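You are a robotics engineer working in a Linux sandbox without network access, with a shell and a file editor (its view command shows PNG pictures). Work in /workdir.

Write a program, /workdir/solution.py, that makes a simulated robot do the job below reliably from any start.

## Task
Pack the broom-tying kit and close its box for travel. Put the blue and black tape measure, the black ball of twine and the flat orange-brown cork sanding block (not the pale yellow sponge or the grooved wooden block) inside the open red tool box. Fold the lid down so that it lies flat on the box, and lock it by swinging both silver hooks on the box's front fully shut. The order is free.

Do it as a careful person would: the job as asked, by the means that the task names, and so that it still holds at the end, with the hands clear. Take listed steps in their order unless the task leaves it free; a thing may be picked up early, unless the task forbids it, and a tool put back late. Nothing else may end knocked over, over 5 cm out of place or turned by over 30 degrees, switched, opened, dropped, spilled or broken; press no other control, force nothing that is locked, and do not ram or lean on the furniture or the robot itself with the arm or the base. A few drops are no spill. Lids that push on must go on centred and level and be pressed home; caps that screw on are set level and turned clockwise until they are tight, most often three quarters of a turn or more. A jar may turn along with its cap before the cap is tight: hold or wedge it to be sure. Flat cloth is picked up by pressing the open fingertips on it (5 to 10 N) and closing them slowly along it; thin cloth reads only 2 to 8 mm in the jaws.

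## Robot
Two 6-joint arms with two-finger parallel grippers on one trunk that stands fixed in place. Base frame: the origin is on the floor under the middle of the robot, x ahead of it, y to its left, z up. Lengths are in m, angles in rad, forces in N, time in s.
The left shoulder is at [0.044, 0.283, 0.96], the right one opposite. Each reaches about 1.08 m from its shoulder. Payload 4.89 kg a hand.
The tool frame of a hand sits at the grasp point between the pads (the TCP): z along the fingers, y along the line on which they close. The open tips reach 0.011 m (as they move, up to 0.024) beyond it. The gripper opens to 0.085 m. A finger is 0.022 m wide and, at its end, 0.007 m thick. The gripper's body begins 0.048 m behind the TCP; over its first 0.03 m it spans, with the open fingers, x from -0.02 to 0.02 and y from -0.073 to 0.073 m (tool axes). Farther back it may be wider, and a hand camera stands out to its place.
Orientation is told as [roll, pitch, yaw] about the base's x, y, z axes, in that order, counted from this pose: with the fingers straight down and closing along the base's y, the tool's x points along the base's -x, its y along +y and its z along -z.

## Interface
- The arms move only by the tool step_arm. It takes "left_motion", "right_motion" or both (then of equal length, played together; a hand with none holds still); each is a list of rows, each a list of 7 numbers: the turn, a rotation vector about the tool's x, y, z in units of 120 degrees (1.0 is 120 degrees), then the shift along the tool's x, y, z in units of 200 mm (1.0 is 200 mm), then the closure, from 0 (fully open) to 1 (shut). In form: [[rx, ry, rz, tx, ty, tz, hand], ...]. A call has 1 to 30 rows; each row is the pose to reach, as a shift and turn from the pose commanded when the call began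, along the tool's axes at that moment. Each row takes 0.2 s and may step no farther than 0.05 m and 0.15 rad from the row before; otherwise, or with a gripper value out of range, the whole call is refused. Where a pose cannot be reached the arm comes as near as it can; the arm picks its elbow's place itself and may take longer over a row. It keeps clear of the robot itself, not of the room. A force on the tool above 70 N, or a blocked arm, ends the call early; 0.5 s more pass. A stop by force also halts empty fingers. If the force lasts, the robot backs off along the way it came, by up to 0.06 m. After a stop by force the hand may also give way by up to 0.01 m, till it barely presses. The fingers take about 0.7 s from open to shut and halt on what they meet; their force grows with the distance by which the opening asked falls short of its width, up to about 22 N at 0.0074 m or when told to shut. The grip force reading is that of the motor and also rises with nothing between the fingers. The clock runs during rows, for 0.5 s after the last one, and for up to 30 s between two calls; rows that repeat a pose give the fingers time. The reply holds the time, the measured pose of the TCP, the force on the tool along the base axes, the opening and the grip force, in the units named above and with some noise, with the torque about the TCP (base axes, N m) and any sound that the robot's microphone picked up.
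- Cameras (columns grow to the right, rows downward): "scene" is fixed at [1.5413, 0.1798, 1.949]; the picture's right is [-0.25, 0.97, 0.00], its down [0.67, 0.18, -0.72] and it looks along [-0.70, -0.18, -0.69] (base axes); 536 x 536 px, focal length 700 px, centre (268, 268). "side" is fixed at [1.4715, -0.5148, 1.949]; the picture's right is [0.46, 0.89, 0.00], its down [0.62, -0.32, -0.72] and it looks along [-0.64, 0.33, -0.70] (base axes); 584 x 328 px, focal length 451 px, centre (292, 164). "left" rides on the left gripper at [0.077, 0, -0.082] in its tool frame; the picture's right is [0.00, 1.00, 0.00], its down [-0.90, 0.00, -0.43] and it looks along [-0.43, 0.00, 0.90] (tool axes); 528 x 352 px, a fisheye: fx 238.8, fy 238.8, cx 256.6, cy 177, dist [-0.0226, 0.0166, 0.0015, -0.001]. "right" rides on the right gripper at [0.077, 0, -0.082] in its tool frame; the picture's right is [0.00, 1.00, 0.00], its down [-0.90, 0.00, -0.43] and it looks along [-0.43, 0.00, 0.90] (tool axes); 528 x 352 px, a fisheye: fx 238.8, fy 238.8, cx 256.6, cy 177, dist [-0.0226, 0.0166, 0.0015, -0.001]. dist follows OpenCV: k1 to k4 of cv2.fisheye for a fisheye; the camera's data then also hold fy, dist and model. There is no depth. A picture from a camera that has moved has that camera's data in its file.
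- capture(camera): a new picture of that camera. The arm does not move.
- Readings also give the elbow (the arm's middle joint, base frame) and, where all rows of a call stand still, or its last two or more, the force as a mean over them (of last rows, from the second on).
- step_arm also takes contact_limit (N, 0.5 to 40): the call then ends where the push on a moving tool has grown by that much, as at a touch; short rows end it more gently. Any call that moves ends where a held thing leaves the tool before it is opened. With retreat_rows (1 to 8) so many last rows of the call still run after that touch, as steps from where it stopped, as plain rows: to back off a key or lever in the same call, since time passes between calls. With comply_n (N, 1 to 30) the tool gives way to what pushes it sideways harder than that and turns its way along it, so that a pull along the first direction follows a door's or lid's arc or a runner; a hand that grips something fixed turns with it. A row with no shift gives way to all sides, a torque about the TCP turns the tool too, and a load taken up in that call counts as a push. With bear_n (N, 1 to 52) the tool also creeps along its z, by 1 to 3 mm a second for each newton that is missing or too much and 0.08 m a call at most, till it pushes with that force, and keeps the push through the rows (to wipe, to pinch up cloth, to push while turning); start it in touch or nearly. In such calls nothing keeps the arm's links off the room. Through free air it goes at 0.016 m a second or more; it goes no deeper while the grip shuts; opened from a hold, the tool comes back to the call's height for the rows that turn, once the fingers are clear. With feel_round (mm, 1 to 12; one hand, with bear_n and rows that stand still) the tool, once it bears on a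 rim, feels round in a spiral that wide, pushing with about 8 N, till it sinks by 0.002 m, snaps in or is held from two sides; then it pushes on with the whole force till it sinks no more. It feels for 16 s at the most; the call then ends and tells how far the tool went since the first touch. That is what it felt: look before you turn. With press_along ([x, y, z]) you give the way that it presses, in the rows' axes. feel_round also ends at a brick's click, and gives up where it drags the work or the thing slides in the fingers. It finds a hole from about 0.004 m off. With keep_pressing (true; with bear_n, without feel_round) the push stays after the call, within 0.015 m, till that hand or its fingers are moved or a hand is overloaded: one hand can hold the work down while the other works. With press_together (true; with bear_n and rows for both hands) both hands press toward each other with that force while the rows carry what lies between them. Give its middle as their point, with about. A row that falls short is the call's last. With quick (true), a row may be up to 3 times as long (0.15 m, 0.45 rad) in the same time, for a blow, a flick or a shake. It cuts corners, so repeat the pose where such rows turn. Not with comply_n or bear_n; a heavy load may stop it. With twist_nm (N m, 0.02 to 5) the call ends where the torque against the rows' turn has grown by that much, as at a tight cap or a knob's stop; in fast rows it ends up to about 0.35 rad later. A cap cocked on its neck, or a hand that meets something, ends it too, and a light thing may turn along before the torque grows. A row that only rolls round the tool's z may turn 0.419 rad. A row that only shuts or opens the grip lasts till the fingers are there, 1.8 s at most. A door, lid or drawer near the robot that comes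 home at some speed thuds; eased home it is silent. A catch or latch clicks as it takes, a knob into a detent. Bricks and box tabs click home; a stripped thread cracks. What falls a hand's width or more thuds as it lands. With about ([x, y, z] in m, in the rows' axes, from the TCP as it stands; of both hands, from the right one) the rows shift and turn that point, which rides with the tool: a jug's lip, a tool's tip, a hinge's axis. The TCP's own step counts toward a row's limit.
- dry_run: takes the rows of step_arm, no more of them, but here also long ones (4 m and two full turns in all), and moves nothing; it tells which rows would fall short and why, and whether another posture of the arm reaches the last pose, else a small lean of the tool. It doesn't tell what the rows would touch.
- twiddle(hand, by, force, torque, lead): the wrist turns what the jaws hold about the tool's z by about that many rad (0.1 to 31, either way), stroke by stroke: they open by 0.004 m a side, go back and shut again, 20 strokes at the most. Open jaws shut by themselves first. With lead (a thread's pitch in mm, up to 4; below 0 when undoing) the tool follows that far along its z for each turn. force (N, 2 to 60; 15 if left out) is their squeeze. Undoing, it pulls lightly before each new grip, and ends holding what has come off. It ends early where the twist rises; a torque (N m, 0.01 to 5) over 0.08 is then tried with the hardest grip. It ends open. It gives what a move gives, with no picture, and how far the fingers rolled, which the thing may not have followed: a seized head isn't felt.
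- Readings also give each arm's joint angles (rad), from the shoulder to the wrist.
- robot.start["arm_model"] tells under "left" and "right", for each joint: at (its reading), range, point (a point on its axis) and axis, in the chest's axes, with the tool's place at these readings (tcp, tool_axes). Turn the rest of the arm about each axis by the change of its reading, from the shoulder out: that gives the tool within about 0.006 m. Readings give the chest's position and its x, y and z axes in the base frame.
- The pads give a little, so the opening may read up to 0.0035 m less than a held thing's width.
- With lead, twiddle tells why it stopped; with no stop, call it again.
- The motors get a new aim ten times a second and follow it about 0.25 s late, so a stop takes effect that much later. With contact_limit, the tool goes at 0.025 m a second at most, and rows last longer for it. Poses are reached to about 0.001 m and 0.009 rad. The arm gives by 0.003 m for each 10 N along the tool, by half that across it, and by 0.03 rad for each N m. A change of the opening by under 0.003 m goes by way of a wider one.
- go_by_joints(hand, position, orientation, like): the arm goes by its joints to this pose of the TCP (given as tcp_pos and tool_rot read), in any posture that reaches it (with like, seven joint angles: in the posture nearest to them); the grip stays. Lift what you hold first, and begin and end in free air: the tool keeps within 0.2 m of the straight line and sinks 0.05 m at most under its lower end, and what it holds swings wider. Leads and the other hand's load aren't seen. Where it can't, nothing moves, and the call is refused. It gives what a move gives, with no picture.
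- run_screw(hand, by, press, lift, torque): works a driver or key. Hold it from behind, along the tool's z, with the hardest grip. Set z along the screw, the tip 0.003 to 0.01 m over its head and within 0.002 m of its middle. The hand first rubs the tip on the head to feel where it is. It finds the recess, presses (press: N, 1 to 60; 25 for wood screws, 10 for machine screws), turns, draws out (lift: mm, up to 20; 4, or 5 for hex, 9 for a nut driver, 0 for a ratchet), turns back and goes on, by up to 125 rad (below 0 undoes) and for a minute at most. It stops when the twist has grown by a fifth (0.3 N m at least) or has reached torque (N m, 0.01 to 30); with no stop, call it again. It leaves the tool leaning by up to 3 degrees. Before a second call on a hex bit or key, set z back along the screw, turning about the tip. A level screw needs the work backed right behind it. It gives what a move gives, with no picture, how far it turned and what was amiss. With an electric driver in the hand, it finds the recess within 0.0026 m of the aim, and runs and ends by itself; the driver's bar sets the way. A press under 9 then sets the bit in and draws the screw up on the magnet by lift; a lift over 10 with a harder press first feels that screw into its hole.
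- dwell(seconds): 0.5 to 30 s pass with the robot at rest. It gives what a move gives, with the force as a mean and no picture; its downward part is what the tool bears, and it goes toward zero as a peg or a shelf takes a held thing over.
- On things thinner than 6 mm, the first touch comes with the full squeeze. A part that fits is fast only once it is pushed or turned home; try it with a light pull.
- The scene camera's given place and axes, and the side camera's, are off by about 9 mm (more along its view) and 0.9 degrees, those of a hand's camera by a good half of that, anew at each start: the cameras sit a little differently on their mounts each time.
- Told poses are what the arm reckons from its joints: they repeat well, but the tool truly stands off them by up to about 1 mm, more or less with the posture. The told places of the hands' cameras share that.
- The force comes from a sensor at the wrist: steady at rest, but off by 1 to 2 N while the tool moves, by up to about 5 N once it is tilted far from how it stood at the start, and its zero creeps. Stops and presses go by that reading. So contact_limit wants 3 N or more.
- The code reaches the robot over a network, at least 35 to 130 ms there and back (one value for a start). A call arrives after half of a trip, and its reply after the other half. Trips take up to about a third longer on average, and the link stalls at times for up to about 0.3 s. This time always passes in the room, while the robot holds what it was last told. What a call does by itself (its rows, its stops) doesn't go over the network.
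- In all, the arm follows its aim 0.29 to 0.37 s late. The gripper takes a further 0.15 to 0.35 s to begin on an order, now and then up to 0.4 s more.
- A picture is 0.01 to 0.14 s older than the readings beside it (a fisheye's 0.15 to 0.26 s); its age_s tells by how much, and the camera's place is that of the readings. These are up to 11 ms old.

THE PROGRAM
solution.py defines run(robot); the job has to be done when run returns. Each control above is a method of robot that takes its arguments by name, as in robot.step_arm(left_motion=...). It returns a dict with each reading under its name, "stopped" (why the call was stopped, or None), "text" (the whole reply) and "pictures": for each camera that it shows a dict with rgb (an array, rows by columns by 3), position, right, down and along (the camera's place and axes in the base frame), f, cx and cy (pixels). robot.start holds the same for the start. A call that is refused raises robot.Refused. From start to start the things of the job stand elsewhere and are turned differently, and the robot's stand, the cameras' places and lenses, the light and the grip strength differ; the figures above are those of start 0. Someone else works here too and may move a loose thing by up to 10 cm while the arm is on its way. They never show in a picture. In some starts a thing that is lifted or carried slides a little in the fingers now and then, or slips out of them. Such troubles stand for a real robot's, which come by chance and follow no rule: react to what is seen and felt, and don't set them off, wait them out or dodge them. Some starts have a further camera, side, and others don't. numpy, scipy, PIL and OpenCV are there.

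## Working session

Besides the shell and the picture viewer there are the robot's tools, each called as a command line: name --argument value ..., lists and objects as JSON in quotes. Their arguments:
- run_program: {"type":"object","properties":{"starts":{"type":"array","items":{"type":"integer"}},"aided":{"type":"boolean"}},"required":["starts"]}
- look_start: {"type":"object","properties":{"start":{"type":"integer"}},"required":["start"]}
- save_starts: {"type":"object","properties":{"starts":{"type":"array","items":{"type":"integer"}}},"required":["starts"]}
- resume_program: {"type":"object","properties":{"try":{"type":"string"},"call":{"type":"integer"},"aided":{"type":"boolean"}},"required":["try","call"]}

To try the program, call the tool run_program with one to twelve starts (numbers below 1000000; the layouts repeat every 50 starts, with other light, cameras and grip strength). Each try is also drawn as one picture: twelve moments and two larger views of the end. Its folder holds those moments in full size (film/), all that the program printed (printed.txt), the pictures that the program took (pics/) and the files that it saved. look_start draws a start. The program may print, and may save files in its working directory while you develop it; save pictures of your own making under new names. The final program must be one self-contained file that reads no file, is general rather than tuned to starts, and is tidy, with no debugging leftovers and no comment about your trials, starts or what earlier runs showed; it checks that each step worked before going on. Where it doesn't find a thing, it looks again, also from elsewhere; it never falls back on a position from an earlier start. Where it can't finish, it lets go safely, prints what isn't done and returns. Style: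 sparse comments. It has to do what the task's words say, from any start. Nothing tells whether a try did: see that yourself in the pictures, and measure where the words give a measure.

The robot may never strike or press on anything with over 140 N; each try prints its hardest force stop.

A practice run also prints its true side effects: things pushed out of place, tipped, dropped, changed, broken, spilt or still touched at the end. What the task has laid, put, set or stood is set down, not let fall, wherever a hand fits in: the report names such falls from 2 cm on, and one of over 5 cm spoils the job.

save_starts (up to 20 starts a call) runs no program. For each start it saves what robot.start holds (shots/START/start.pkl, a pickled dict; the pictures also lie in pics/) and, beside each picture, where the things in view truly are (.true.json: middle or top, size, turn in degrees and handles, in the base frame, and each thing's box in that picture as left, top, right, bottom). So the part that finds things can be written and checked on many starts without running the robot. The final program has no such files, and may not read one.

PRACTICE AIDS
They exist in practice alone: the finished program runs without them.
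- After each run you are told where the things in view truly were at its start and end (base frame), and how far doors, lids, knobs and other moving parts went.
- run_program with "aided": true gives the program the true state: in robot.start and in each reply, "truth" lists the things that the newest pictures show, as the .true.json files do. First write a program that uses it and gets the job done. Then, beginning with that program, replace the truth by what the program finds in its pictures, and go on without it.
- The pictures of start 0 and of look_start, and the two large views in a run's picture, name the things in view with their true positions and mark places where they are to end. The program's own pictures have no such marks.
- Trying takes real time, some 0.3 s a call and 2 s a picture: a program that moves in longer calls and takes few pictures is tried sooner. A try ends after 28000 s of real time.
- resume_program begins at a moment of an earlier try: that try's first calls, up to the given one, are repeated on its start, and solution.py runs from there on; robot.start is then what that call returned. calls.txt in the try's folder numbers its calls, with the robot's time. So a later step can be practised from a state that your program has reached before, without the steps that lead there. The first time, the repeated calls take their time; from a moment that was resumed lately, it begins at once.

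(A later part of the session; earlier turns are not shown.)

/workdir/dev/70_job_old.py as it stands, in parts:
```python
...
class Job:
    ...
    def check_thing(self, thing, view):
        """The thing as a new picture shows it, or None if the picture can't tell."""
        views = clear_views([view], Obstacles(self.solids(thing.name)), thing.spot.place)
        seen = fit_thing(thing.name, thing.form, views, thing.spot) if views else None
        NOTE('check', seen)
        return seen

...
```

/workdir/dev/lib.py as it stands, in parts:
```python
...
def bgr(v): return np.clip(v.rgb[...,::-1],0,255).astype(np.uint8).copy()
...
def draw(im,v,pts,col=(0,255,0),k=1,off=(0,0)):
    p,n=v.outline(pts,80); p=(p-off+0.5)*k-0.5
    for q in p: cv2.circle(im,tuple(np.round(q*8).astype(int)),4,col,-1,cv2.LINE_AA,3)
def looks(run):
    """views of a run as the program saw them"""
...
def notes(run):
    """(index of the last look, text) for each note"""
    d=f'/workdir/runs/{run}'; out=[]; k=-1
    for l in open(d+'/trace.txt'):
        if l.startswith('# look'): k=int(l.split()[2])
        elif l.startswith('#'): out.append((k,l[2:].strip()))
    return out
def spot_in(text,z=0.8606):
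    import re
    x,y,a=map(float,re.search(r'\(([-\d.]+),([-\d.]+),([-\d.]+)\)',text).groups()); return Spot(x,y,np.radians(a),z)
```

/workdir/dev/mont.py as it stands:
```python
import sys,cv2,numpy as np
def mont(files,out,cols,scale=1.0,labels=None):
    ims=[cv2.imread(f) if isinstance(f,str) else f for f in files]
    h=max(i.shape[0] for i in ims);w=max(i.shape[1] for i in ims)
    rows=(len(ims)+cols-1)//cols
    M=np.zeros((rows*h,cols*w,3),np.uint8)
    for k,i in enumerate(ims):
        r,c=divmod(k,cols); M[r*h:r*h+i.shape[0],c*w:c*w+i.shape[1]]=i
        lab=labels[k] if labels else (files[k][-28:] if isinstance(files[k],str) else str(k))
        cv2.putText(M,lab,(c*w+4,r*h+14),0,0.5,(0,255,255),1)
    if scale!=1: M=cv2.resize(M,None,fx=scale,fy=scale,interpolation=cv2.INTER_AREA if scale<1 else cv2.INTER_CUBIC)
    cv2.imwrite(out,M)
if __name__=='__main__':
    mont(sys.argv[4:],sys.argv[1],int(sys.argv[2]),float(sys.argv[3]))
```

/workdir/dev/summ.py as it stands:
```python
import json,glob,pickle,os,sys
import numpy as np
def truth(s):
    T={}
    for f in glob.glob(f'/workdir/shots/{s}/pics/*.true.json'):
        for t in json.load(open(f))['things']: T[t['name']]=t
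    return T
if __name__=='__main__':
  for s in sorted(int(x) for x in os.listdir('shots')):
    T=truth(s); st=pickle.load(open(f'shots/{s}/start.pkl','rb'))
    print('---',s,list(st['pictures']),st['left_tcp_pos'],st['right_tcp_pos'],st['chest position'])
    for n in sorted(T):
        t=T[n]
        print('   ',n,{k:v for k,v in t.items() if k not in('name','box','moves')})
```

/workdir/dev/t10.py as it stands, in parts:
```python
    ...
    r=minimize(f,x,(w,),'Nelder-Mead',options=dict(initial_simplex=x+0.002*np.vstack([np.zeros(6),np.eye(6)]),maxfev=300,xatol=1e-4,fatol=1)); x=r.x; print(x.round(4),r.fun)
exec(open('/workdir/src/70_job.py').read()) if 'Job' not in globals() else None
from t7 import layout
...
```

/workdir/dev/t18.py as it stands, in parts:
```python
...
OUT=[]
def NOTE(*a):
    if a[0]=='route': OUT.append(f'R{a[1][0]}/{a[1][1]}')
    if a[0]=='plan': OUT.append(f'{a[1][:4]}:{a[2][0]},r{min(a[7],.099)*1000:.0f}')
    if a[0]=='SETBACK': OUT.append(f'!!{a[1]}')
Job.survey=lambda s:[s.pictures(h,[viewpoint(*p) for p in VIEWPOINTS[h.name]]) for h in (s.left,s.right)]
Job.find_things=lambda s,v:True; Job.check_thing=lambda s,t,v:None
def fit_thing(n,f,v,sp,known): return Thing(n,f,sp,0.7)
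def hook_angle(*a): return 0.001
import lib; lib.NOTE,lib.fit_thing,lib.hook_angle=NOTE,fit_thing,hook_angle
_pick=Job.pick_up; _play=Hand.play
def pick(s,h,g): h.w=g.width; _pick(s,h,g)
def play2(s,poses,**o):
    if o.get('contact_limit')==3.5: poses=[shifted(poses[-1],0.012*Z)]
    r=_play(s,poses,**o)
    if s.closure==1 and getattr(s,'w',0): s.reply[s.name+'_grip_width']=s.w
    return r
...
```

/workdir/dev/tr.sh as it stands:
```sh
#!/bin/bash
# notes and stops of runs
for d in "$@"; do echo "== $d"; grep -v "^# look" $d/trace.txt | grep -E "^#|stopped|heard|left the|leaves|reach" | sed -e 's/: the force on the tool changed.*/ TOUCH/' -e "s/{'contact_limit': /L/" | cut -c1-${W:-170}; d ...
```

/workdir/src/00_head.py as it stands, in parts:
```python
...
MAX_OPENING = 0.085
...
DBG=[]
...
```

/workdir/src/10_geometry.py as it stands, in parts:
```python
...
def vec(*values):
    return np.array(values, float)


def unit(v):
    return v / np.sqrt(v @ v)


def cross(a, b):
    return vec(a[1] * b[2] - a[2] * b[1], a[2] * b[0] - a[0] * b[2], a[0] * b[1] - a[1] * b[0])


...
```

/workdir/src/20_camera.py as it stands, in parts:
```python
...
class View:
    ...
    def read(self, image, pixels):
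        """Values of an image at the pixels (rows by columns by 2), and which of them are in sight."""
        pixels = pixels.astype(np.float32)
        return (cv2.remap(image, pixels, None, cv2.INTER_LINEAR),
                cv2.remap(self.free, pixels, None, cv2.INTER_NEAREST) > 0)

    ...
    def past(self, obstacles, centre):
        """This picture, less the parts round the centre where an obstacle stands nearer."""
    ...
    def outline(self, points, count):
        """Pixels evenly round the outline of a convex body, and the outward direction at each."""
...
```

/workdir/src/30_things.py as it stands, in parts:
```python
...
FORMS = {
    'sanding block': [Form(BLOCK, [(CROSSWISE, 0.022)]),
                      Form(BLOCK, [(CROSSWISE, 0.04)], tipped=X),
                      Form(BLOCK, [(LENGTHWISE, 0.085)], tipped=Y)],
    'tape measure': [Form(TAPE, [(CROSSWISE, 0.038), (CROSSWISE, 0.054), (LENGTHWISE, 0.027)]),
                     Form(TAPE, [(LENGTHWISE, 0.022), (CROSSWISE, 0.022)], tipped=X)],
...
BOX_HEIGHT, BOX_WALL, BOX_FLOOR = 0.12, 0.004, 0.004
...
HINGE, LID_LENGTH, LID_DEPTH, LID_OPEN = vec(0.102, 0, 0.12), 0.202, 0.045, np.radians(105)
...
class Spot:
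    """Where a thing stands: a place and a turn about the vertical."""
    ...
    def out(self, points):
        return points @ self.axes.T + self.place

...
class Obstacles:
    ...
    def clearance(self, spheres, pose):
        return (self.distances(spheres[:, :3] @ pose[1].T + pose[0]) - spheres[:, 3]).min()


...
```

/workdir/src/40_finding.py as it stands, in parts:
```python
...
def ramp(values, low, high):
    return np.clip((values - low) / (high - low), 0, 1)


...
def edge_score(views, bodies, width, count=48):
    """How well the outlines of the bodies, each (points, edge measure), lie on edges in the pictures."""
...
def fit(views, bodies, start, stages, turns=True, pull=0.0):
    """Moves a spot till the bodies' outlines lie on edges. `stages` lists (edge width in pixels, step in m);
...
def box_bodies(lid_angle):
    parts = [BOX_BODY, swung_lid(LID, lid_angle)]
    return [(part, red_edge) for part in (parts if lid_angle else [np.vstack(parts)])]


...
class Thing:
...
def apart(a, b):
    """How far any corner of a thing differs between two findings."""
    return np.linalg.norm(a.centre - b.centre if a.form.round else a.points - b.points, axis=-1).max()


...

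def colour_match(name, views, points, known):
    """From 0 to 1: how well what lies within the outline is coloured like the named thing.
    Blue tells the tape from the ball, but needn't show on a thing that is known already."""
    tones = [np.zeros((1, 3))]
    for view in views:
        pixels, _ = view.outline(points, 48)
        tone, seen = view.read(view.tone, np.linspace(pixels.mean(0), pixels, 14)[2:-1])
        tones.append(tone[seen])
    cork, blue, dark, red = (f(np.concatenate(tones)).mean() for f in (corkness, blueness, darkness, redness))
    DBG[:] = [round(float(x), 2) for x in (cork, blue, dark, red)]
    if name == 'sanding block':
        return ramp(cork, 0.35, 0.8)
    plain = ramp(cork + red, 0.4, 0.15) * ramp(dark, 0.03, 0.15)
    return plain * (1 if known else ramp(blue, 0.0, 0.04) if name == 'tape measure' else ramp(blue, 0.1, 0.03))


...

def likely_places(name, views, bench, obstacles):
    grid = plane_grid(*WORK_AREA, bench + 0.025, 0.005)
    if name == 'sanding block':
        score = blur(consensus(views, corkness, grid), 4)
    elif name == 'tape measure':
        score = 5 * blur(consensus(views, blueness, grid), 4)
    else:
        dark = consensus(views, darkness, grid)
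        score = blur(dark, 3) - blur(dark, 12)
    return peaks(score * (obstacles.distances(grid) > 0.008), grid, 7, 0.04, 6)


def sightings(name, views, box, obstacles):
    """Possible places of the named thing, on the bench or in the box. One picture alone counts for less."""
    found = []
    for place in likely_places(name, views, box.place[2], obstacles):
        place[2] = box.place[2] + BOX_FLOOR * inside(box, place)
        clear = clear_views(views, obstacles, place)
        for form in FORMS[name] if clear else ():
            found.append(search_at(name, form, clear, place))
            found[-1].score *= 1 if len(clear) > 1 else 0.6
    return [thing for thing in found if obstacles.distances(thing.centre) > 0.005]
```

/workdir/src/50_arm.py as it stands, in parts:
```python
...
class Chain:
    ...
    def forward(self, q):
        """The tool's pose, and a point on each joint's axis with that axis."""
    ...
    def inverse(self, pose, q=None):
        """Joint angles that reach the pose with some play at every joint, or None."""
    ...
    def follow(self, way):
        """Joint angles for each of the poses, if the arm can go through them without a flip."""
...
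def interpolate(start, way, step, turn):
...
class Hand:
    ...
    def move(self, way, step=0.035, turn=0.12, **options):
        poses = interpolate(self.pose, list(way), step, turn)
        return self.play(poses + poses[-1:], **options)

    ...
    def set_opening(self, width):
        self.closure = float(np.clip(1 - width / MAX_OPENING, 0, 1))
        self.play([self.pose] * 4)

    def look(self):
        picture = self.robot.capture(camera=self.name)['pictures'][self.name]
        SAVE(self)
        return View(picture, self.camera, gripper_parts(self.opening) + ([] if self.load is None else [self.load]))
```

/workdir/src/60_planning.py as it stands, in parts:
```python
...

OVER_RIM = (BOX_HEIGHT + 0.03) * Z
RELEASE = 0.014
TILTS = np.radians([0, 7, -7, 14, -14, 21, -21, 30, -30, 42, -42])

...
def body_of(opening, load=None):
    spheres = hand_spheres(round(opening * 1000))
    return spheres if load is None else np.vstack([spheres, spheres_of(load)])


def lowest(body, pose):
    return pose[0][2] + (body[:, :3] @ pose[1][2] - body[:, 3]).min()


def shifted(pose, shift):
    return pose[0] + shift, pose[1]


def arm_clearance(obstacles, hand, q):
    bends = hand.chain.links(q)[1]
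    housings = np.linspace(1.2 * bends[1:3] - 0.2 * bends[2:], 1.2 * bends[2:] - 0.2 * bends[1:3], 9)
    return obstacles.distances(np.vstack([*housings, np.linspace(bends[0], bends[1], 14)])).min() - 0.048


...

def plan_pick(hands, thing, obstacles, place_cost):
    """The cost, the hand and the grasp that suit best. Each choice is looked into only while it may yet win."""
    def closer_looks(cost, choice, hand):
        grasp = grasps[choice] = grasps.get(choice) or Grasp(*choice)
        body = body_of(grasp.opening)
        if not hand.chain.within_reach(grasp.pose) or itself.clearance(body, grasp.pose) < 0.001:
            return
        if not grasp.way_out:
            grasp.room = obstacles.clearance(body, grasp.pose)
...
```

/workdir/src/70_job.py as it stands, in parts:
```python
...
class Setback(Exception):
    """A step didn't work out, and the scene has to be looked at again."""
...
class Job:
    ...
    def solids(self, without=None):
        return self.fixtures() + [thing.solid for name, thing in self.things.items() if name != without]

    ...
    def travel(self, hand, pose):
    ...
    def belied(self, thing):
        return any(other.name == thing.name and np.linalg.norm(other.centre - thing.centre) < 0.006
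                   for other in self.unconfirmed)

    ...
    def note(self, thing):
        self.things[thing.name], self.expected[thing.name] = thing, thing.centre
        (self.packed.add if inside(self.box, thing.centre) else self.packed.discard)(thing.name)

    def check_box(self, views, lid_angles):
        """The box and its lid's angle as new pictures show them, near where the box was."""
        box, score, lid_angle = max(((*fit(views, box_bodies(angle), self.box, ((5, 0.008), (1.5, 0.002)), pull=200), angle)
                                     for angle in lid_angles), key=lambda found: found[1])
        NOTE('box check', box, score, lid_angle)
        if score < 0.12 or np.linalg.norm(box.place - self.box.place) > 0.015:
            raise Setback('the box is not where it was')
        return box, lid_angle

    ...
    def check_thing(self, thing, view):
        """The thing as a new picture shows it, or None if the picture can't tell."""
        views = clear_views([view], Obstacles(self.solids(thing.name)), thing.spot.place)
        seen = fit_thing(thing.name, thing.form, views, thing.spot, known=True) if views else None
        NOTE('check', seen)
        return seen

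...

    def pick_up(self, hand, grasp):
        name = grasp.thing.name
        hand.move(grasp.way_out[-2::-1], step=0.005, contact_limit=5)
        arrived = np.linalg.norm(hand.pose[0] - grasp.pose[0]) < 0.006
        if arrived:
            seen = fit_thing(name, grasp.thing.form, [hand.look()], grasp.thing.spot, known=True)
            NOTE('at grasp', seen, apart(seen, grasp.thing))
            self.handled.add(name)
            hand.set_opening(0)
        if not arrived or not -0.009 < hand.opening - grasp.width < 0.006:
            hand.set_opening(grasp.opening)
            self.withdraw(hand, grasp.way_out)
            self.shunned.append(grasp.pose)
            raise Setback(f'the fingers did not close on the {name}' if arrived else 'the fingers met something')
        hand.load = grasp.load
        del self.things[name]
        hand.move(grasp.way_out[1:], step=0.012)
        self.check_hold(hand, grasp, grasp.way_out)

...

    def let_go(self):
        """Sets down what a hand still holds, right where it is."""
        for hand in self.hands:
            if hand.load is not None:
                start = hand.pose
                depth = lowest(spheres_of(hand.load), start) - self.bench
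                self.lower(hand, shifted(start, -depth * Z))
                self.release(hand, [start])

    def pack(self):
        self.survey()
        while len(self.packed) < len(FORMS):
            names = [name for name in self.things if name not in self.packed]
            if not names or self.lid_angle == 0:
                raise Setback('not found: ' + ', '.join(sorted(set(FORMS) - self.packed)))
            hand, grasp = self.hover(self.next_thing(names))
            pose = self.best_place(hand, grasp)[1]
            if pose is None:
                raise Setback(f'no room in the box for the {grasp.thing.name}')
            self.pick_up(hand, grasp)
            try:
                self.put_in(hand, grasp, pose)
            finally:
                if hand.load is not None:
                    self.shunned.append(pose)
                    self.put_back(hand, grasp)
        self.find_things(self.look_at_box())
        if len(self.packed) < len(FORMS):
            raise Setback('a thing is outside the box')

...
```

```bash
cd /workdir; W=135 dev/tr.sh runs/011_start9 | grep -v "^# box\|^# drill\|^# route" | sed -n 2,52p; for s in 11; do W=135 dev/tr.sh runs/011_start$s | grep -A9 "left the tool\|stopped in row.*held" | grep -v "^# box\|^# drill"; done; W=135 dev/tr.sh runs/011_start14 | grep -B4 "SETBACK"; grep -h "at grasp" runs/011_start*/trace.txt | awk '{print $4,$6,$7}' | sort | tr '\n' ';'
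```

```text
# calibrated 0.8603 1060
# found sand/f0 (0.4892,-0.2398,-9.1) s=0.73 | next sand/f0 (0.7109,0.6334,91.9) s=0.33
# found tape/f0 (0.4824,0.0248,29.7) s=0.74 | next
# found ball/f0 (0.5251,-0.3821,0.0) s=0.69 | next ball/f0 (0.7076,-0.7819,0.0) s=0.23
# plan tape measure right 0.3341 0.032 0.056 -21 0.027
# check tape/f0 (0.4813,0.0243,31.2) s=0.58
# at grasp tape/f0 (0.4797,0.0271,34.4) s=0.67 0.006854
    105.1 r [0.4528, 0.0079, 0.9804] [0.005, -0.368, 0.517] F [1.0, -1.0, -0.4] w 0.0 26.4  stopped in row 13 (right hand): the held th
# SETBACK the tape measure slipped out of the fingers
# found sand/f0 (0.4889,-0.2398,-9.2) s=0.73 | next sand/f0 (0.7115,0.6333,91.5) s=0.35
# found tape/f0 (0.4571,0.0163,26.8) s=0.75 | next
# found ball/f0 (0.5250,-0.3816,0.0) s=0.68 | next ball/f0 (0.7078,-0.7817,0.0) s=0.26
# plan tape measure right 0.388 0.032 0.056 -21 0.0439
# check tape/f0 (0.4630,0.0185,27.5) s=0.58
# plan tape measure right 0.3144 0.032 0.056 -21 0.03992
# check tape/f0 (0.4626,0.0218,35.5) s=0.52
# plan tape measure right 0.3219 0.032 0.056 -21 0.03903
# check tape/f0 (0.4622,0.0241,37.2) s=0.46
# at grasp tape/f0 (0.4641,0.0244,33.4) s=0.56 0.004182
    261.5 r [0.6501, 0.2787, 0.9028] [-0.003, -0.361, 1.578] F [1.0, -0.7, -0.3] w 0.0328 36.4 L3.5} stopped in row 19 (right hand) TOU
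# set down [-0.0006, -0.0005, 0.0005]
# check tape/f0 (0.6464,0.2795,91.9) s=0.42
# plan sanding block right 0.5854 0.062 0.085 7 0.02999
# check sand/f0 (0.4890,-0.2396,-8.8) s=0.69
# at grasp sand/f0 (0.4956,-0.2310,-37.2) s=0.00 0.04138
# SETBACK the fingers did not close on the sanding block
# found sand/f0 (0.5660,-0.1847,-8.8) s=0.75 | next sand/f0 (0.7114,0.6332,91.8) s=0.34
# found tape/f0 (0.6538,0.2718,86.1) s=0.50 | next
# found ball/f0 (0.5250,-0.3817,0.0) s=0.67 | next ball/f0 (0.7076,-0.7815,0.0) s=0.22
# plan sanding block right 0.8773 0.062 0.085 14 0.03422
# check sand/f0 (0.5658,-0.1844,-8.5) s=0.70
# at grasp sand/f0 (0.5672,-0.1850,-9.6) s=0.65 0.001881
    428.7 r [0.6515, 0.1381, 0.9047] [0.004, 0.245, 3.142] F [0.4, -0.7, 0.4] w 0.0619 36.9 L3.5} stopped in row 7 (right hand) TOUCH
    430.3 r [0.6515, 0.138, 0.9042] [0.002, 0.239, 3.141] F [0.7, -1.3, 0.5] w 0.0619 36.8 L6} stopped in row 5 (right hand) TOUCH
# set down [0.0008, -0.0001, 0.0143]
# check sand/f0 (0.6523,0.1375,179.9) s=0.71
# plan ball of twine right 1.196 0.07467 0.085 -7 0.07483
# check ball/f0 (0.5256,-0.3867,0.0) s=0.61
# plan ball of twine right 1.191 0.07467 0.085 -7 0.07696
# check ball/f0 (0.5256,-0.3854,0.0) s=0.60
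# at grasp ball/f0 (0.5267,-0.3871,0.0) s=0.51 0.001231
    481.6 r [0.5796, -0.2281, 1.0817] [0.023, 0.009, 0.559] F [0.2, -0.3, 0.4] w 0.0 29.9  stopped in row 22 (right hand): the held thi
# SETBACK the ball of twine slipped out of the fingers
# found sand/f0 (0.6540,0.1383,-0.3) s=0.69 | next sand/f2 (0.6527,0.1495,102.1) s=0.29
# found tape/f0 (0.6554,0.2698,95.9) s=0.48 | next
# found ball/f1 (0.4438,-0.4006,133.8) s=0.69 | next ball/f1 (0.8362,0.7534,197.0) s=0.51
# plan ball of twine right 0.8495 0.0756 0.085 -7 0.1711
# check ball/f1 (0.4431,-0.4005,137.6) s=0.62
# at grasp ball/f1 (0.4393,-0.4028,149.2) s=0.48 0.01695
    603.3 r [0.5524, -0.3182, 1.0614] [0.044, -0.023, -0.037] F [0.5, -0.6, -0.1] w 0.0 26.7  stopped in row 14 (right hand): the held 
# SETBACK the ball of twine slipped out of the fingers
    99.2 r [0.6696, -0.0392, 1.076] [0.023, 0.157, -1.058] F [-0.6, -0.3, -0.5] w 0.0 33.4  stopped in row 14 (right hand): the held th
# SETBACK the tape measure slipped out of the fingers
# found sand/f0 (0.5155,-0.2888,168.8) s=0.75 | next sand/f0 (0.7112,0.5828,93.3) s=0.33
# found tape/f0 (0.6948,-0.1052,95.9) s=0.70 | next
# found ball/f0 (0.5157,-0.5089,0.0) s=0.67 | next ball/f0 (0.8371,0.7048,0.0) s=0.43
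# plan tape measure right 0.876 0.032 0.056 7 0.01908
# check tape/f0 (0.6962,-0.1036,96.0) s=0.64
--
    279.8 r [0.5757, -0.2191, 1.0225] [-0.065, 0.049, 2.281] F [0.7, -0.1, -0.1] w 0.0 30.2  stopped in row 11 (right hand): the held t
# SETBACK the sanding block slipped out of the fingers
# found sand/f0 (0.5445,-0.2464,153.5) s=0.76 | next sand/f0 (0.7111,0.5828,93.8) s=0.36
# found tape/f0 (0.6407,0.2103,0.5) s=0.53 | next
# found ball/f0 (0.5157,-0.5091,0.0) s=0.60 | next ball/f0 (0.8371,0.7050,0.0) s=0.43
# plan sanding block right 0.5349 0.062 0.085 7 0.07944
# check sand/f0 (0.5438,-0.2469,153.3) s=0.68
# plan sanding block right 1.029 0.062 0.085 7 0.02602
# check sand/f0 (0.5766,-0.0554,63.6) s=0.70
# at grasp sand/f0 (0.5772,-0.0533,63.9) s=0.64 0.004214
# box check (0.7526,0.2014,1.9) 0.1042 1.833
# SETBACK the box is not where it was
ball/f0 s=0.45 0.004733;ball/f0 s=0.46 0.01135;ball/f0 s=0.50 0.001429;ball/f0 s=0.50 0.004637;ball/f0 s=0.51 0.001231;ball/f0 s=0.53 0.002519;ball/f0 s=0.53 0.003199;ball/f0 s=0.56 0.003057;ball/f1 s=0.48 0.01695;sand/f0 s=0.00 0.003468;sand/f0 s=0.00 0.04138;sand/f0 s=0.61 0.004461;sand/f0 s=0.62 0.002201;sand/f0 s=0.63 0.002171;sand/f0 s=0.64 0.00237;sand/f0 s=0.64 0.004214;sand/f0 s=0.64 0.008751;sand/f0 s=0.65 0.001881;sand/f0 s=0.66 0.003322;sand/f0 s=0.66 0.003537;tape/f0 s=0.11 0.01299;tape/f0 s=0.56 0.004182;tape/f0 s=0.58 0.006649;tape/f0 s=0.59 0.003638;tape/f0 s=0.61 0.003093;tape/f0 s=0.63 0.003282;tape/f0 s=0.64 0.002456;tape/f0 s=0.64 0.002581;tape/f0 s=0.65 0.002648;tape/f0 s=0.67 0.006854;
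```

```bash
cd /workdir; export OMP_NUM_THREADS=1 OPENBLAS_NUM_THREADS=1; cat > dev/t15.py <<'E'
from lib import *
import re
ims=[];lab=[]
for r in sorted(glob.glob('/workdir/runs/011_*')):
    r=os.path.basename(r); V=looks(r); N=notes(r)
    for k,t in N:
        if t.startswith('at grasp'):
            name=[n for n in FORMS if n[:4]==t.split()[2][:4]][0]; P=spot_in(t).out(FORMS[name][int(t.split()[2][-1])].points)
            vis=V[k].read(V[k].tone,V[k].outline(P,48)[0][None])[1].mean(); print(name[:4],t.split()[4],round(vis,2),end='; ')
            if float(re.search(r's=([-\d.]+)',t).group(1))<0.3:
                im=bgr(V[k]); im[V[k].free==0]//=2; draw(im,V[k],P); ims.append(im); lab.append(r+t[8:14]); colour_match(name,[V[k]],P,True); print(DBG)
        if t.startswith('box check') and float(t.split()[3])<0.15:
            im=bgr(V[k]); im[V[k].free==0]//=2
            for p,_ in box_bodies(LID_OPEN): draw(im,V[k],spot_in(t).out(p))
            ims.append(im); lab.append(r+t[:9])
mont(ims,'/workdir/view/a.png',4,0.75,lab)
E
python3 dev/t15.py; echo; python3 - <<'E'
import sys; sys.path.insert(0,'/workdir/dev')
from summ import truth
import collections
print(collections.Counter(n for s in range(40) for n in truth(s)))
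E
```

```text
tape s=0.64 0.4; sand s=0.61 0.48; ball s=0.53 0.31; tape s=0.61 0.46; tape s=0.11 0.71; [0.0, 0.3, 0.39, 0.22]
sand s=0.63 0.65; sand s=0.64 0.65; ball s=0.53 0.35; sand s=0.66 0.6; tape s=0.63 0.54; ball s=0.45 0.35; tape s=0.65 0.5; sand s=0.66 0.62; ball s=0.46 0.38; ball s=0.50 0.31; tape s=0.64 0.52; sand s=0.64 0.58; sand s=0.64 0.56; sand s=0.62 0.58; tape s=0.59 0.38; ball s=0.50 0.33; sand s=0.00 0.65; [0.29, 0.0, 0.12, 0.0]
tape s=0.58 0.27; ball s=0.56 0.31; tape s=0.67 0.56; tape s=0.56 0.54; sand s=0.00 0.54; [0.0, 0.0, 0.19, 0.0]
sand s=0.65 0.58; ball s=0.51 0.38; ball s=0.48 0.42; 
Counter({'tape measure': 40, 'tool box': 40, 'ball of twine': 40, 'sanding block': 40, 'tool box lid': 40, 'left tool box latch': 40, 'right tool box latch': 40, 'drill chuck': 16, 'drill trigger': 6, 'drill direction switch': 6, 'cordless drill': 5})
```

View /workdir/view/a.png

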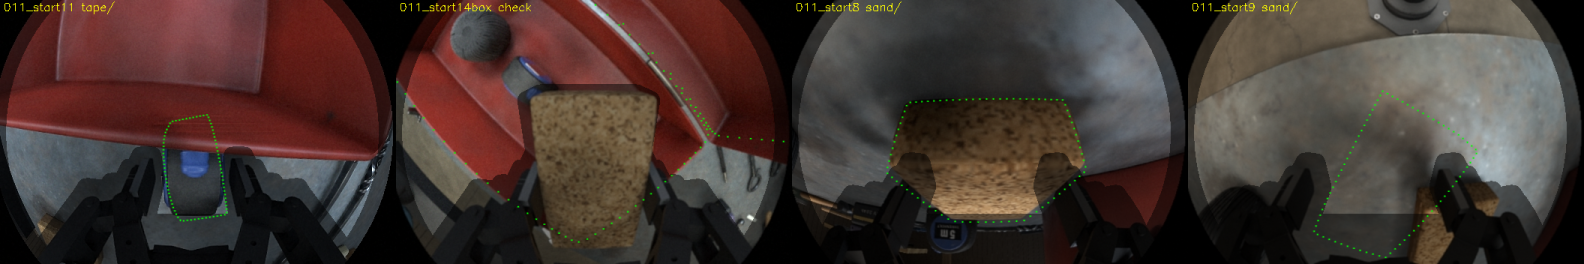

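```bash
cd /workdir; export OMP_NUM_THREADS=1 OPENBLAS_NUM_THREADS=1; python3 - <<'E'
p='src/40_finding.py'; s=open(p).read()
old=s[s.index('def colour_match('):s.index('def likely_places(')]
new='''def colour_match(name, views, points):
    """From 0 to 1: how well what lies within the outline is coloured like the named thing."""
    tones = [np.zeros((1, 3))]
    for view in views:
        pixels, _ = view.outline(points, 48)
        tone, seen = view.read(view.tone, np.linspace(pixels.mean(0), pixels, 14)[2:-1])
        tones.append(tone[seen])
    cork, blue, dark, red = (f(np.concatenate(tones)).mean() for f in (corkness, blueness, darkness, redness))
    DBG[:] = [round(float(x), 2) for x in (cork, blue, dark, red)]
    if name == 'sanding block':
        return ramp(cork, 0.35, 0.8)
    plain = ramp(cork + red, 0.4, 0.15) * ramp(dark, 0.03, 0.15)
    return plain * (ramp(blue, 0.0, 0.04) if name == 'tape measure' else ramp(blue, 0.1, 0.03))


def edge_of(name):
    return cork_edge if name == 'sanding block' else dark_edge


def fit_thing(name, form, views, start):
    return Thing(name, form, *fit(views, [(form.points, edge_of(name))], start, ((4, 0.008), (2, 0.003)), not form.round))


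def search_at(name, form, views, place):
    spots = [Spot(place[0] + dx, place[1] + dy, yaw, place[2])
             for dx, dy in itertools.product((-0.012, 0, 0.012), repeat=2)
             for yaw in np.arange(1 if form.round else 8) * np.pi / 8]
    spots.sort(key=lambda spot: -edge_score(views, [(spot.out(form.points), edge_of(name))], 5, 32))
    found = [fit_thing(name, form, views, spot) for spot in spots[:3]]
    for thing in found:
        thing.score *= colour_match(name, views, thing.points) * (1 if len(views) > 1 else 0.6)
    return max(found, key=lambda thing: thing.score)


'''
s=s.replace(old,new)
s=s.replace('''        for form in FORMS[name] if clear else ():
            found.append(search_at(name, form, clear, place))
            found[-1].score *= 1 if len(clear) > 1 else 0.6
''','''        found += [search_at(name, form, clear, place) for form in FORMS[name] if clear]
''')
s=s.replace(' on the bench or in the box. One picture alone counts for less."""',' on the bench or in the box."""')
open(p,'w').write(s)

p='src/60_planning.py'; s=open(p).read()
s=s.replace('''OVER_RIM = (BOX_HEIGHT + 0.03) * Z
RELEASE = 0.014
''','''OVER_RIM = (BOX_HEIGHT + 0.03) * Z
CARRY_HEIGHT, SQUEEZE, RELEASE = 0.035, 0.013, 0.014
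''')
s=s.replace('''def plan_pick(''','''def plan_carry(hand, grasp, goal, box, obstacles):
    """Poses that take the gripped thing to the goal low over the bench and away from its near edge, or None."""
    body, floor = body_of(grasp.width, grasp.load), box.place[2] + CARRY_HEIGHT
    count = next((i for i, pose in enumerate(grasp.way_out)
                  if lowest(body, pose) > floor - 0.01 and obstacles.clearance(body, pose) > 0.02), len(grasp.way_out) - 1)
    start = grasp.way_out[count]
    first, last = hand.chain.inverse(start, hand.joints), hand.chain.inverse(goal)
    if first is None or last is None:
        return None
    run, options = (goal[0] - start[0]) * (1, 1, 0), []
    ends = [min(obstacles.clearance(body, pose), 0.03) - 0.002 for pose in (start, goal)]
    for bow in (0, 0.04, -0.04, 0.08, -0.08, 0.13, -0.13):
        steps = np.arange(int(max((np.linalg.norm(run) + abs(bow)) / 0.018, abs(last - first)[5] / 0.09)) + 2)
        way = []
        for step in steps[1:-1]:
            share = step / steps[-1]
            pose = (start[0] + share * run + bow * np.sin(np.pi * share) * unit(cross(Z, run)),
                    hand.chain.forward(first + min(1, 1.2 * share) * (last - first))[0][1])
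            pose = shifted(pose, (floor - lowest(body, pose)) * Z)
            need = min(0.03, ends[0] + 0.001 * step, ends[1] + 0.001 * (steps[-1] - step))
            while (lack := need - obstacles.clearance(body, pose)) > 0:
                pose = shifted(pose, max(lack, 0.006) * Z)
            way.append(pose)
        way = [start, *way, goal]
        places = np.array([place for place, _ in way])
        places[:, 2] = (places[:, 2] - 0.028 * np.abs(steps - steps[:, None])).max(1)
        risk = (places[:, 2] - box.place[2]) ** 2 * (1 + 5 * np.maximum(box.place[0] - places[:, 0], 0))
        options.append((risk[1:] @ np.linalg.norm(np.diff(places, axis=0), axis=1),
                        [(place, axes) for place, (_, axes) in zip(places, way)][1:] + [goal]))
    for _, way in sorted(options, key=lambda option: option[0]):
        joints = hand.chain.follow([start] + way)
        if (joints and min(arm_clearance(obstacles, hand, q) for q in joints) > 0.015
                and all(obstacles.clearance(body, pose) > min(*ends, 0.02) - 0.003
                        for pose in interpolate(start, way, 0.012, 0.1))):
            return grasp.way_out[1:count + 1] + way
    return None


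def plan_pick(''')
open(p,'w').write(s)

p='src/70_job.py'; s=open(p).read()
s=s.replace("fit_thing(thing.name, thing.form, views, thing.spot, known=True) if views","fit_thing(thing.name, thing.form, views, thing.spot) if views")
s=s.replace("if score < 0.12 or np.linalg","if score < (0.12 if len(views) > 1 else 0.07) or np.linalg")
old=s[s.index('    def pick_up('):s.index('    def let_go(')]
new='''    def grip(self, hand, grasp):
        thing, trouble = grasp.thing, None
        hand.move(grasp.way_out[-2::-1], step=0.005, contact_limit=5)
        view = hand.look().past(Obstacles(self.solids(thing.name)), thing.centre)
        seen = fit_thing(thing.name, thing.form, [view], thing.spot)
        NOTE('at grasp', seen, apart(seen, thing))
        if (seen.score < 0.25 or np.linalg.norm(seen.centre - thing.centre) > 0.015) and not self.belied(thing):
            self.unconfirmed.append(thing)
            trouble = f'the {thing.name} is not where it was'
        elif np.linalg.norm(hand.pose[0] - grasp.pose[0]) > 0.006:
            self.shunned.append(grasp.pose)
            trouble = f'the fingers met something on their way to the {thing.name}'
        else:
            self.handled.add(thing.name)
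            hand.set_opening(grasp.width - SQUEEZE)
            if not self.holds(hand, grasp) or hand.opening > grasp.width + 0.006:
                self.shunned.append(grasp.pose)
                hand.set_opening(grasp.opening)
                trouble = f'the fingers did not close on the {thing.name}'
        if trouble:
            self.withdraw(hand, grasp.way_out)
            raise Setback(trouble)
        hand.load = grasp.load
        del self.things[thing.name]

    def withdraw(self, hand, way_out):
        nearest = int(np.argmin([np.linalg.norm(place - hand.pose[0]) for place, _ in way_out]))
        hand.move(way_out[nearest + 1:] or way_out[-1:], step=0.015)

    def holds(self, hand, grasp):
        return hand.opening > grasp.width - SQUEEZE + 0.004 and 'left the tool' not in (hand.reply['stopped'] or '')

    def check_hold(self, hand, grasp, way_out):
        """If the thing is gone, the hand rises clear of it, by the way out where that is near."""
        if not self.holds(hand, grasp):
            hand.load = None
            self.expected[grasp.thing.name] = vec(*hand.pose[0][:2], grasp.thing.centre[2])
            if min(np.linalg.norm(place - hand.pose[0]) for place, _ in interpolate(way_out[0], way_out, 0.01, 1)) < 0.02:
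                self.withdraw(hand, way_out)
            else:
                self.rise(hand)
            raise Setback(f'the {grasp.thing.name} slipped out of the fingers')

    def rise(self, hand):
        pose, body, obstacles = hand.pose, body_of(hand.opening), Obstacles(self.solids())
        while lowest(body, pose) < self.bench + 0.12 and obstacles.clearance(body, shifted(pose, 0.01 * Z)) > 0.012:
            pose = shifted(pose, 0.01 * Z)
        hand.move([pose], step=0.02)

    def lower(self, hand, pose):
        """Lowers the load toward the pose till it rests. Returns how far above the pose that is."""
        opening = hand.opening
        if hand.move([shifted(pose, 0.018 * Z)], step=0.005, contact_limit=5):
            hand.move([shifted(pose, -0.012 * Z)], step=0.0012, contact_limit=3.5)
        if hand.pose[0][2] > pose[0][2] + 0.005 and hand.opening > opening - 0.004:
            hand.move([shifted(pose, -0.012 * Z)], step=0.0012, contact_limit=6)
        return hand.pose[0][2] - pose[0][2]

    def release(self, hand, way_out):
        hand.set_opening(hand.opening + RELEASE + 0.002)
        hand.load = None
        self.withdraw(hand, way_out)

    def put_in(self, hand, grasp, pose, carry):
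        way_out = [pose, shifted(pose, OVER_RIM / 2), shifted(pose, OVER_RIM)]
        try:
            if not hand.move(carry or grasp.way_out[1:], step=0.03):
                raise Setback(f'the {hand.name} hand was stopped on its way')
            if not carry:
                self.travel(hand, way_out[-1])
        finally:
            self.check_hold(hand, grasp, grasp.way_out)
        self.check_box([hand.look()], [LID_OPEN])
        gap = self.lower(hand, pose)
        NOTE('set down', hand.pose[0] - pose[0])
        self.check_hold(hand, grasp, way_out)
        if gap > 0.04:
            hand.move(way_out[-1:], step=0.015)
            self.check_hold(hand, grasp, way_out)
            raise Setback('something is in the way in the box')
        self.release(hand, way_out)
        points = grasp.load @ pose[1].T + pose[0]
        yaw = grasp.turn + np.arctan2(-pose[1][0, 1], pose[1][1, 1])
        spot = Spot(*(points.min(0) + points.max(0))[:2] / 2, yaw, self.bench + BOX_FLOOR)
        thing = Thing(grasp.thing.name, grasp.thing.form, spot)
        seen = self.check_thing(thing, hand.look())
        self.note(seen if seen and seen.score > 0.35 else thing)

    def put_back(self, hand, grasp):
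        try:
            self.travel(hand, grasp.way_out[-1])
            hand.move(grasp.way_out[-2::-1], step=0.003, contact_limit=5)
        finally:
            self.check_hold(hand, grasp, grasp.way_out)
        self.release(hand, grasp.way_out)
        self.note(grasp.thing)

'''
s=s.replace(old,new)
s=s.replace('''            self.pick_up(hand, grasp)
            try:
                self.put_in(hand, grasp, pose)
''','''            carry = plan_carry(hand, grasp, shifted(pose, OVER_RIM), self.box, Obstacles(self.solids(grasp.thing.name)))
            NOTE('carry', carry and np.array([p[0] for p in carry[::3]]))
            self.grip(hand, grasp)
            try:
                self.put_in(hand, grasp, pose, carry)
''')
open(p,'w').write(s)

p='dev/t18.py'; s=open(p).read()
s=s.replace("def fit_thing(n,f,v,sp,known)","def fit_thing(n,f,v,sp)").replace("Job.pick_up","Job.grip").replace("if s.closure==1 and getattr(s,'w',0):","if getattr(s,'w',0) and (1-s.closure)*MAX_OPENING<s.w:")
s=s.replace("    if a[0]=='SETBACK'","    if a[0]=='carry': OUT.append('NOCARRY' if a[1] is None else f'c{len(a[1])*3}/{(a[1][:,2]>0.98).mean():.1f}/{a[1][:,2].max()-0.86:.2f}'); CARRY.append(a[1])\n    if a[0]=='SETBACK'").replace("OUT=[]","OUT=[];CARRY=[]\nclass FV:\n    def past(s,*a): return s\nHand.look=lambda s:FV()")
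s=s.replace("OUT.append(f'R{a[1][0]}/{a[1][1]}')","a[1][1] and OUT.append(f'R{a[1][0]}/{a[1][1]}')")
open(p,'w').write(s)
E
python3 dev/t18.py $(seq 0 2 39) > /tmp/a.txt 2>/tmp/e.txt & python3 dev/t18.py $(seq 1 2 39) > /tmp/b.txt 2>/dev/null; wait; tail -3 /tmp/e.txt; sort -n /tmp/a.txt /tmp/b.txt | sed 's/,r[0-9]*//g' | cut -c1-150
```

```text
0 sand:r R0.02/0.12 c36/0.6/0.19 tape:r c24/0.6/0.19 ball:r c54/0.3/0.19 8
1 sand:l c27/0.7/0.19 tape:r c54/0.3/0.20 ball:r c24/0.5/0.19 8
2 sand:r c30/0.6/0.19 tape:r c24/0.6/0.19 ball:r c36/0.2/0.19 7
3 tape:r c30/0.8/0.19 sand:r c45/0.9/0.20 ball:r c60/0.4/0.19 9
4 tape:r NOCARRY sand:r c30/0.6/0.18 ball:r c39/0.3/0.19 11
5 sand:r c27/0.9/0.18 tape:r c21/0.7/0.19 ball:r c54/0.4/0.19 10
6 sand:r c33/0.5/0.19 tape:r c36/0.7/0.20 ball:r c57/0.5/0.19 14
7 sand:r NOCARRY tape:r c27/0.6/0.19 ball:r c39/0.3/0.19 13
8 sand:r c30/0.9/0.19 tape:r c21/0.7/0.20 ball:r c54/0.4/0.19 13
9 tape:r NOCARRY sand:r c36/0.6/0.18 ball:r c57/0.4/0.19 12
10 tape:r c33/0.8/0.19 sand:r c24/0.9/0.19 ball:r c54/0.4/0.19 15
11 tape:r c30/0.7/0.19 sand:r c30/0.6/0.18 ball:r c36/0.3/0.19 9
12 sand:r c27/0.6/0.19 tape:r c42/0.4/0.19 ball:r c39/0.3/0.19 12
13 tape:r c30/0.6/0.20 sand:r c33/0.5/0.18 ball:r c39/0.3/0.19 10
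14 sand:l c27/0.9/0.19 ball:r c54/0.8/0.20 tape:r c15/0.8/0.19 9
15 tape:r NOCARRY sand:r c30/0.5/0.18 ball:r c36/0.2/0.19 13
16 sand:r c39/0.8/0.19 tape:r c33/0.6/0.19 ball:r c33/0.4/0.19 8
17 sand:r c36/0.8/0.18 tape:r c48/0.6/0.20 ball:r c57/0.3/0.19 13
18 tape:r c36/0.5/0.18 sand:r c30/0.8/0.18 ball:r c42/0.4/0.19 7
19 tape:l c36/0.5/0.19 sand:r c27/0.4/0.19 ball:r c39/0.5/0.19 10
20 sand:r NOCARRY tape:r c33/0.5/0.19 ball:r c54/0.3/0.19 12
21 sand:l c33/0.5/0.19 tape:r c24/0.9/0.19 ball:r c39/0.3/0.19 8
22 sand:l NOCARRY tape:r c54/0.3/0.20 ball:r c45/0.3/0.19 7
23 tape:r c30/0.7/0.21 sand:r c39/0.6/0.19 ball:r c27/0.3/0.19 6
24 ball:r c24/0.6/0.19 sand:r c24/0.8/0.18 tape:r c24/0.9/0.19 11
25 sand:l c48/0.5/0.18 ball:r c39/0.6/0.19 tape:r c15/0.8/0.19 6
26 tape:r c33/0.5/0.20 sand:r c54/0.4/0.18 ball:r c27/0.4/0.19 8
27 tape:r c39/0.5/0.20 sand:r c27/0.8/0.18 ball:r c57/0.3/0.19 11
28 tape:l c39/0.5/0.20 sand:r NOCARRY ball:r c39/0.4/0.19 8
29 sand:l c36/0.6/0.18 ball:r c27/0.9/0.19 tape:r c39/0.8/0.19 R0.02/0.12 14
30 tape:r c33/0.6/0.18 sand:r NOCARRY ball:r c42/0.5/0.19 9
31 sand:l NOCARRY tape:r c33/0.5/0.19 ball:r c39/0.2/0.19 13
32 tape:r c30/0.9/0.19 sand:r c24/0.9/0.18 ball:r c33/0.3/0.19 16
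33 sand:r c33/0.7/0.19 tape:r c33/0.6/0.19 ball:r c39/0.3/0.19 7
34 sand:r c21/0.9/0.18 tape:r c27/0.7/0.20 ball:r c39/0.4/0.19 7
35 tape:r NOCARRY sand:r c21/0.9/0.19 ball:r c21/0.6/0.19 15
36 ball:r c45/0.5/0.20 tape:r c33/0.5/0.19 sand:r c24/0.5/0.18 15
37 tape:r c33/0.5/0.19 sand:r c33/0.8/0.19 ball:r c39/0.5/0.19 16
38 tape:l c33/0.5/0.20 sand:r c36/0.6/0.18 ball:r c39/0.2/0.19 13
39 sand:l c30/0.5/0.19 tape:r c24/0.6/0.19 ball:r c39/0.4/0.19 7
```

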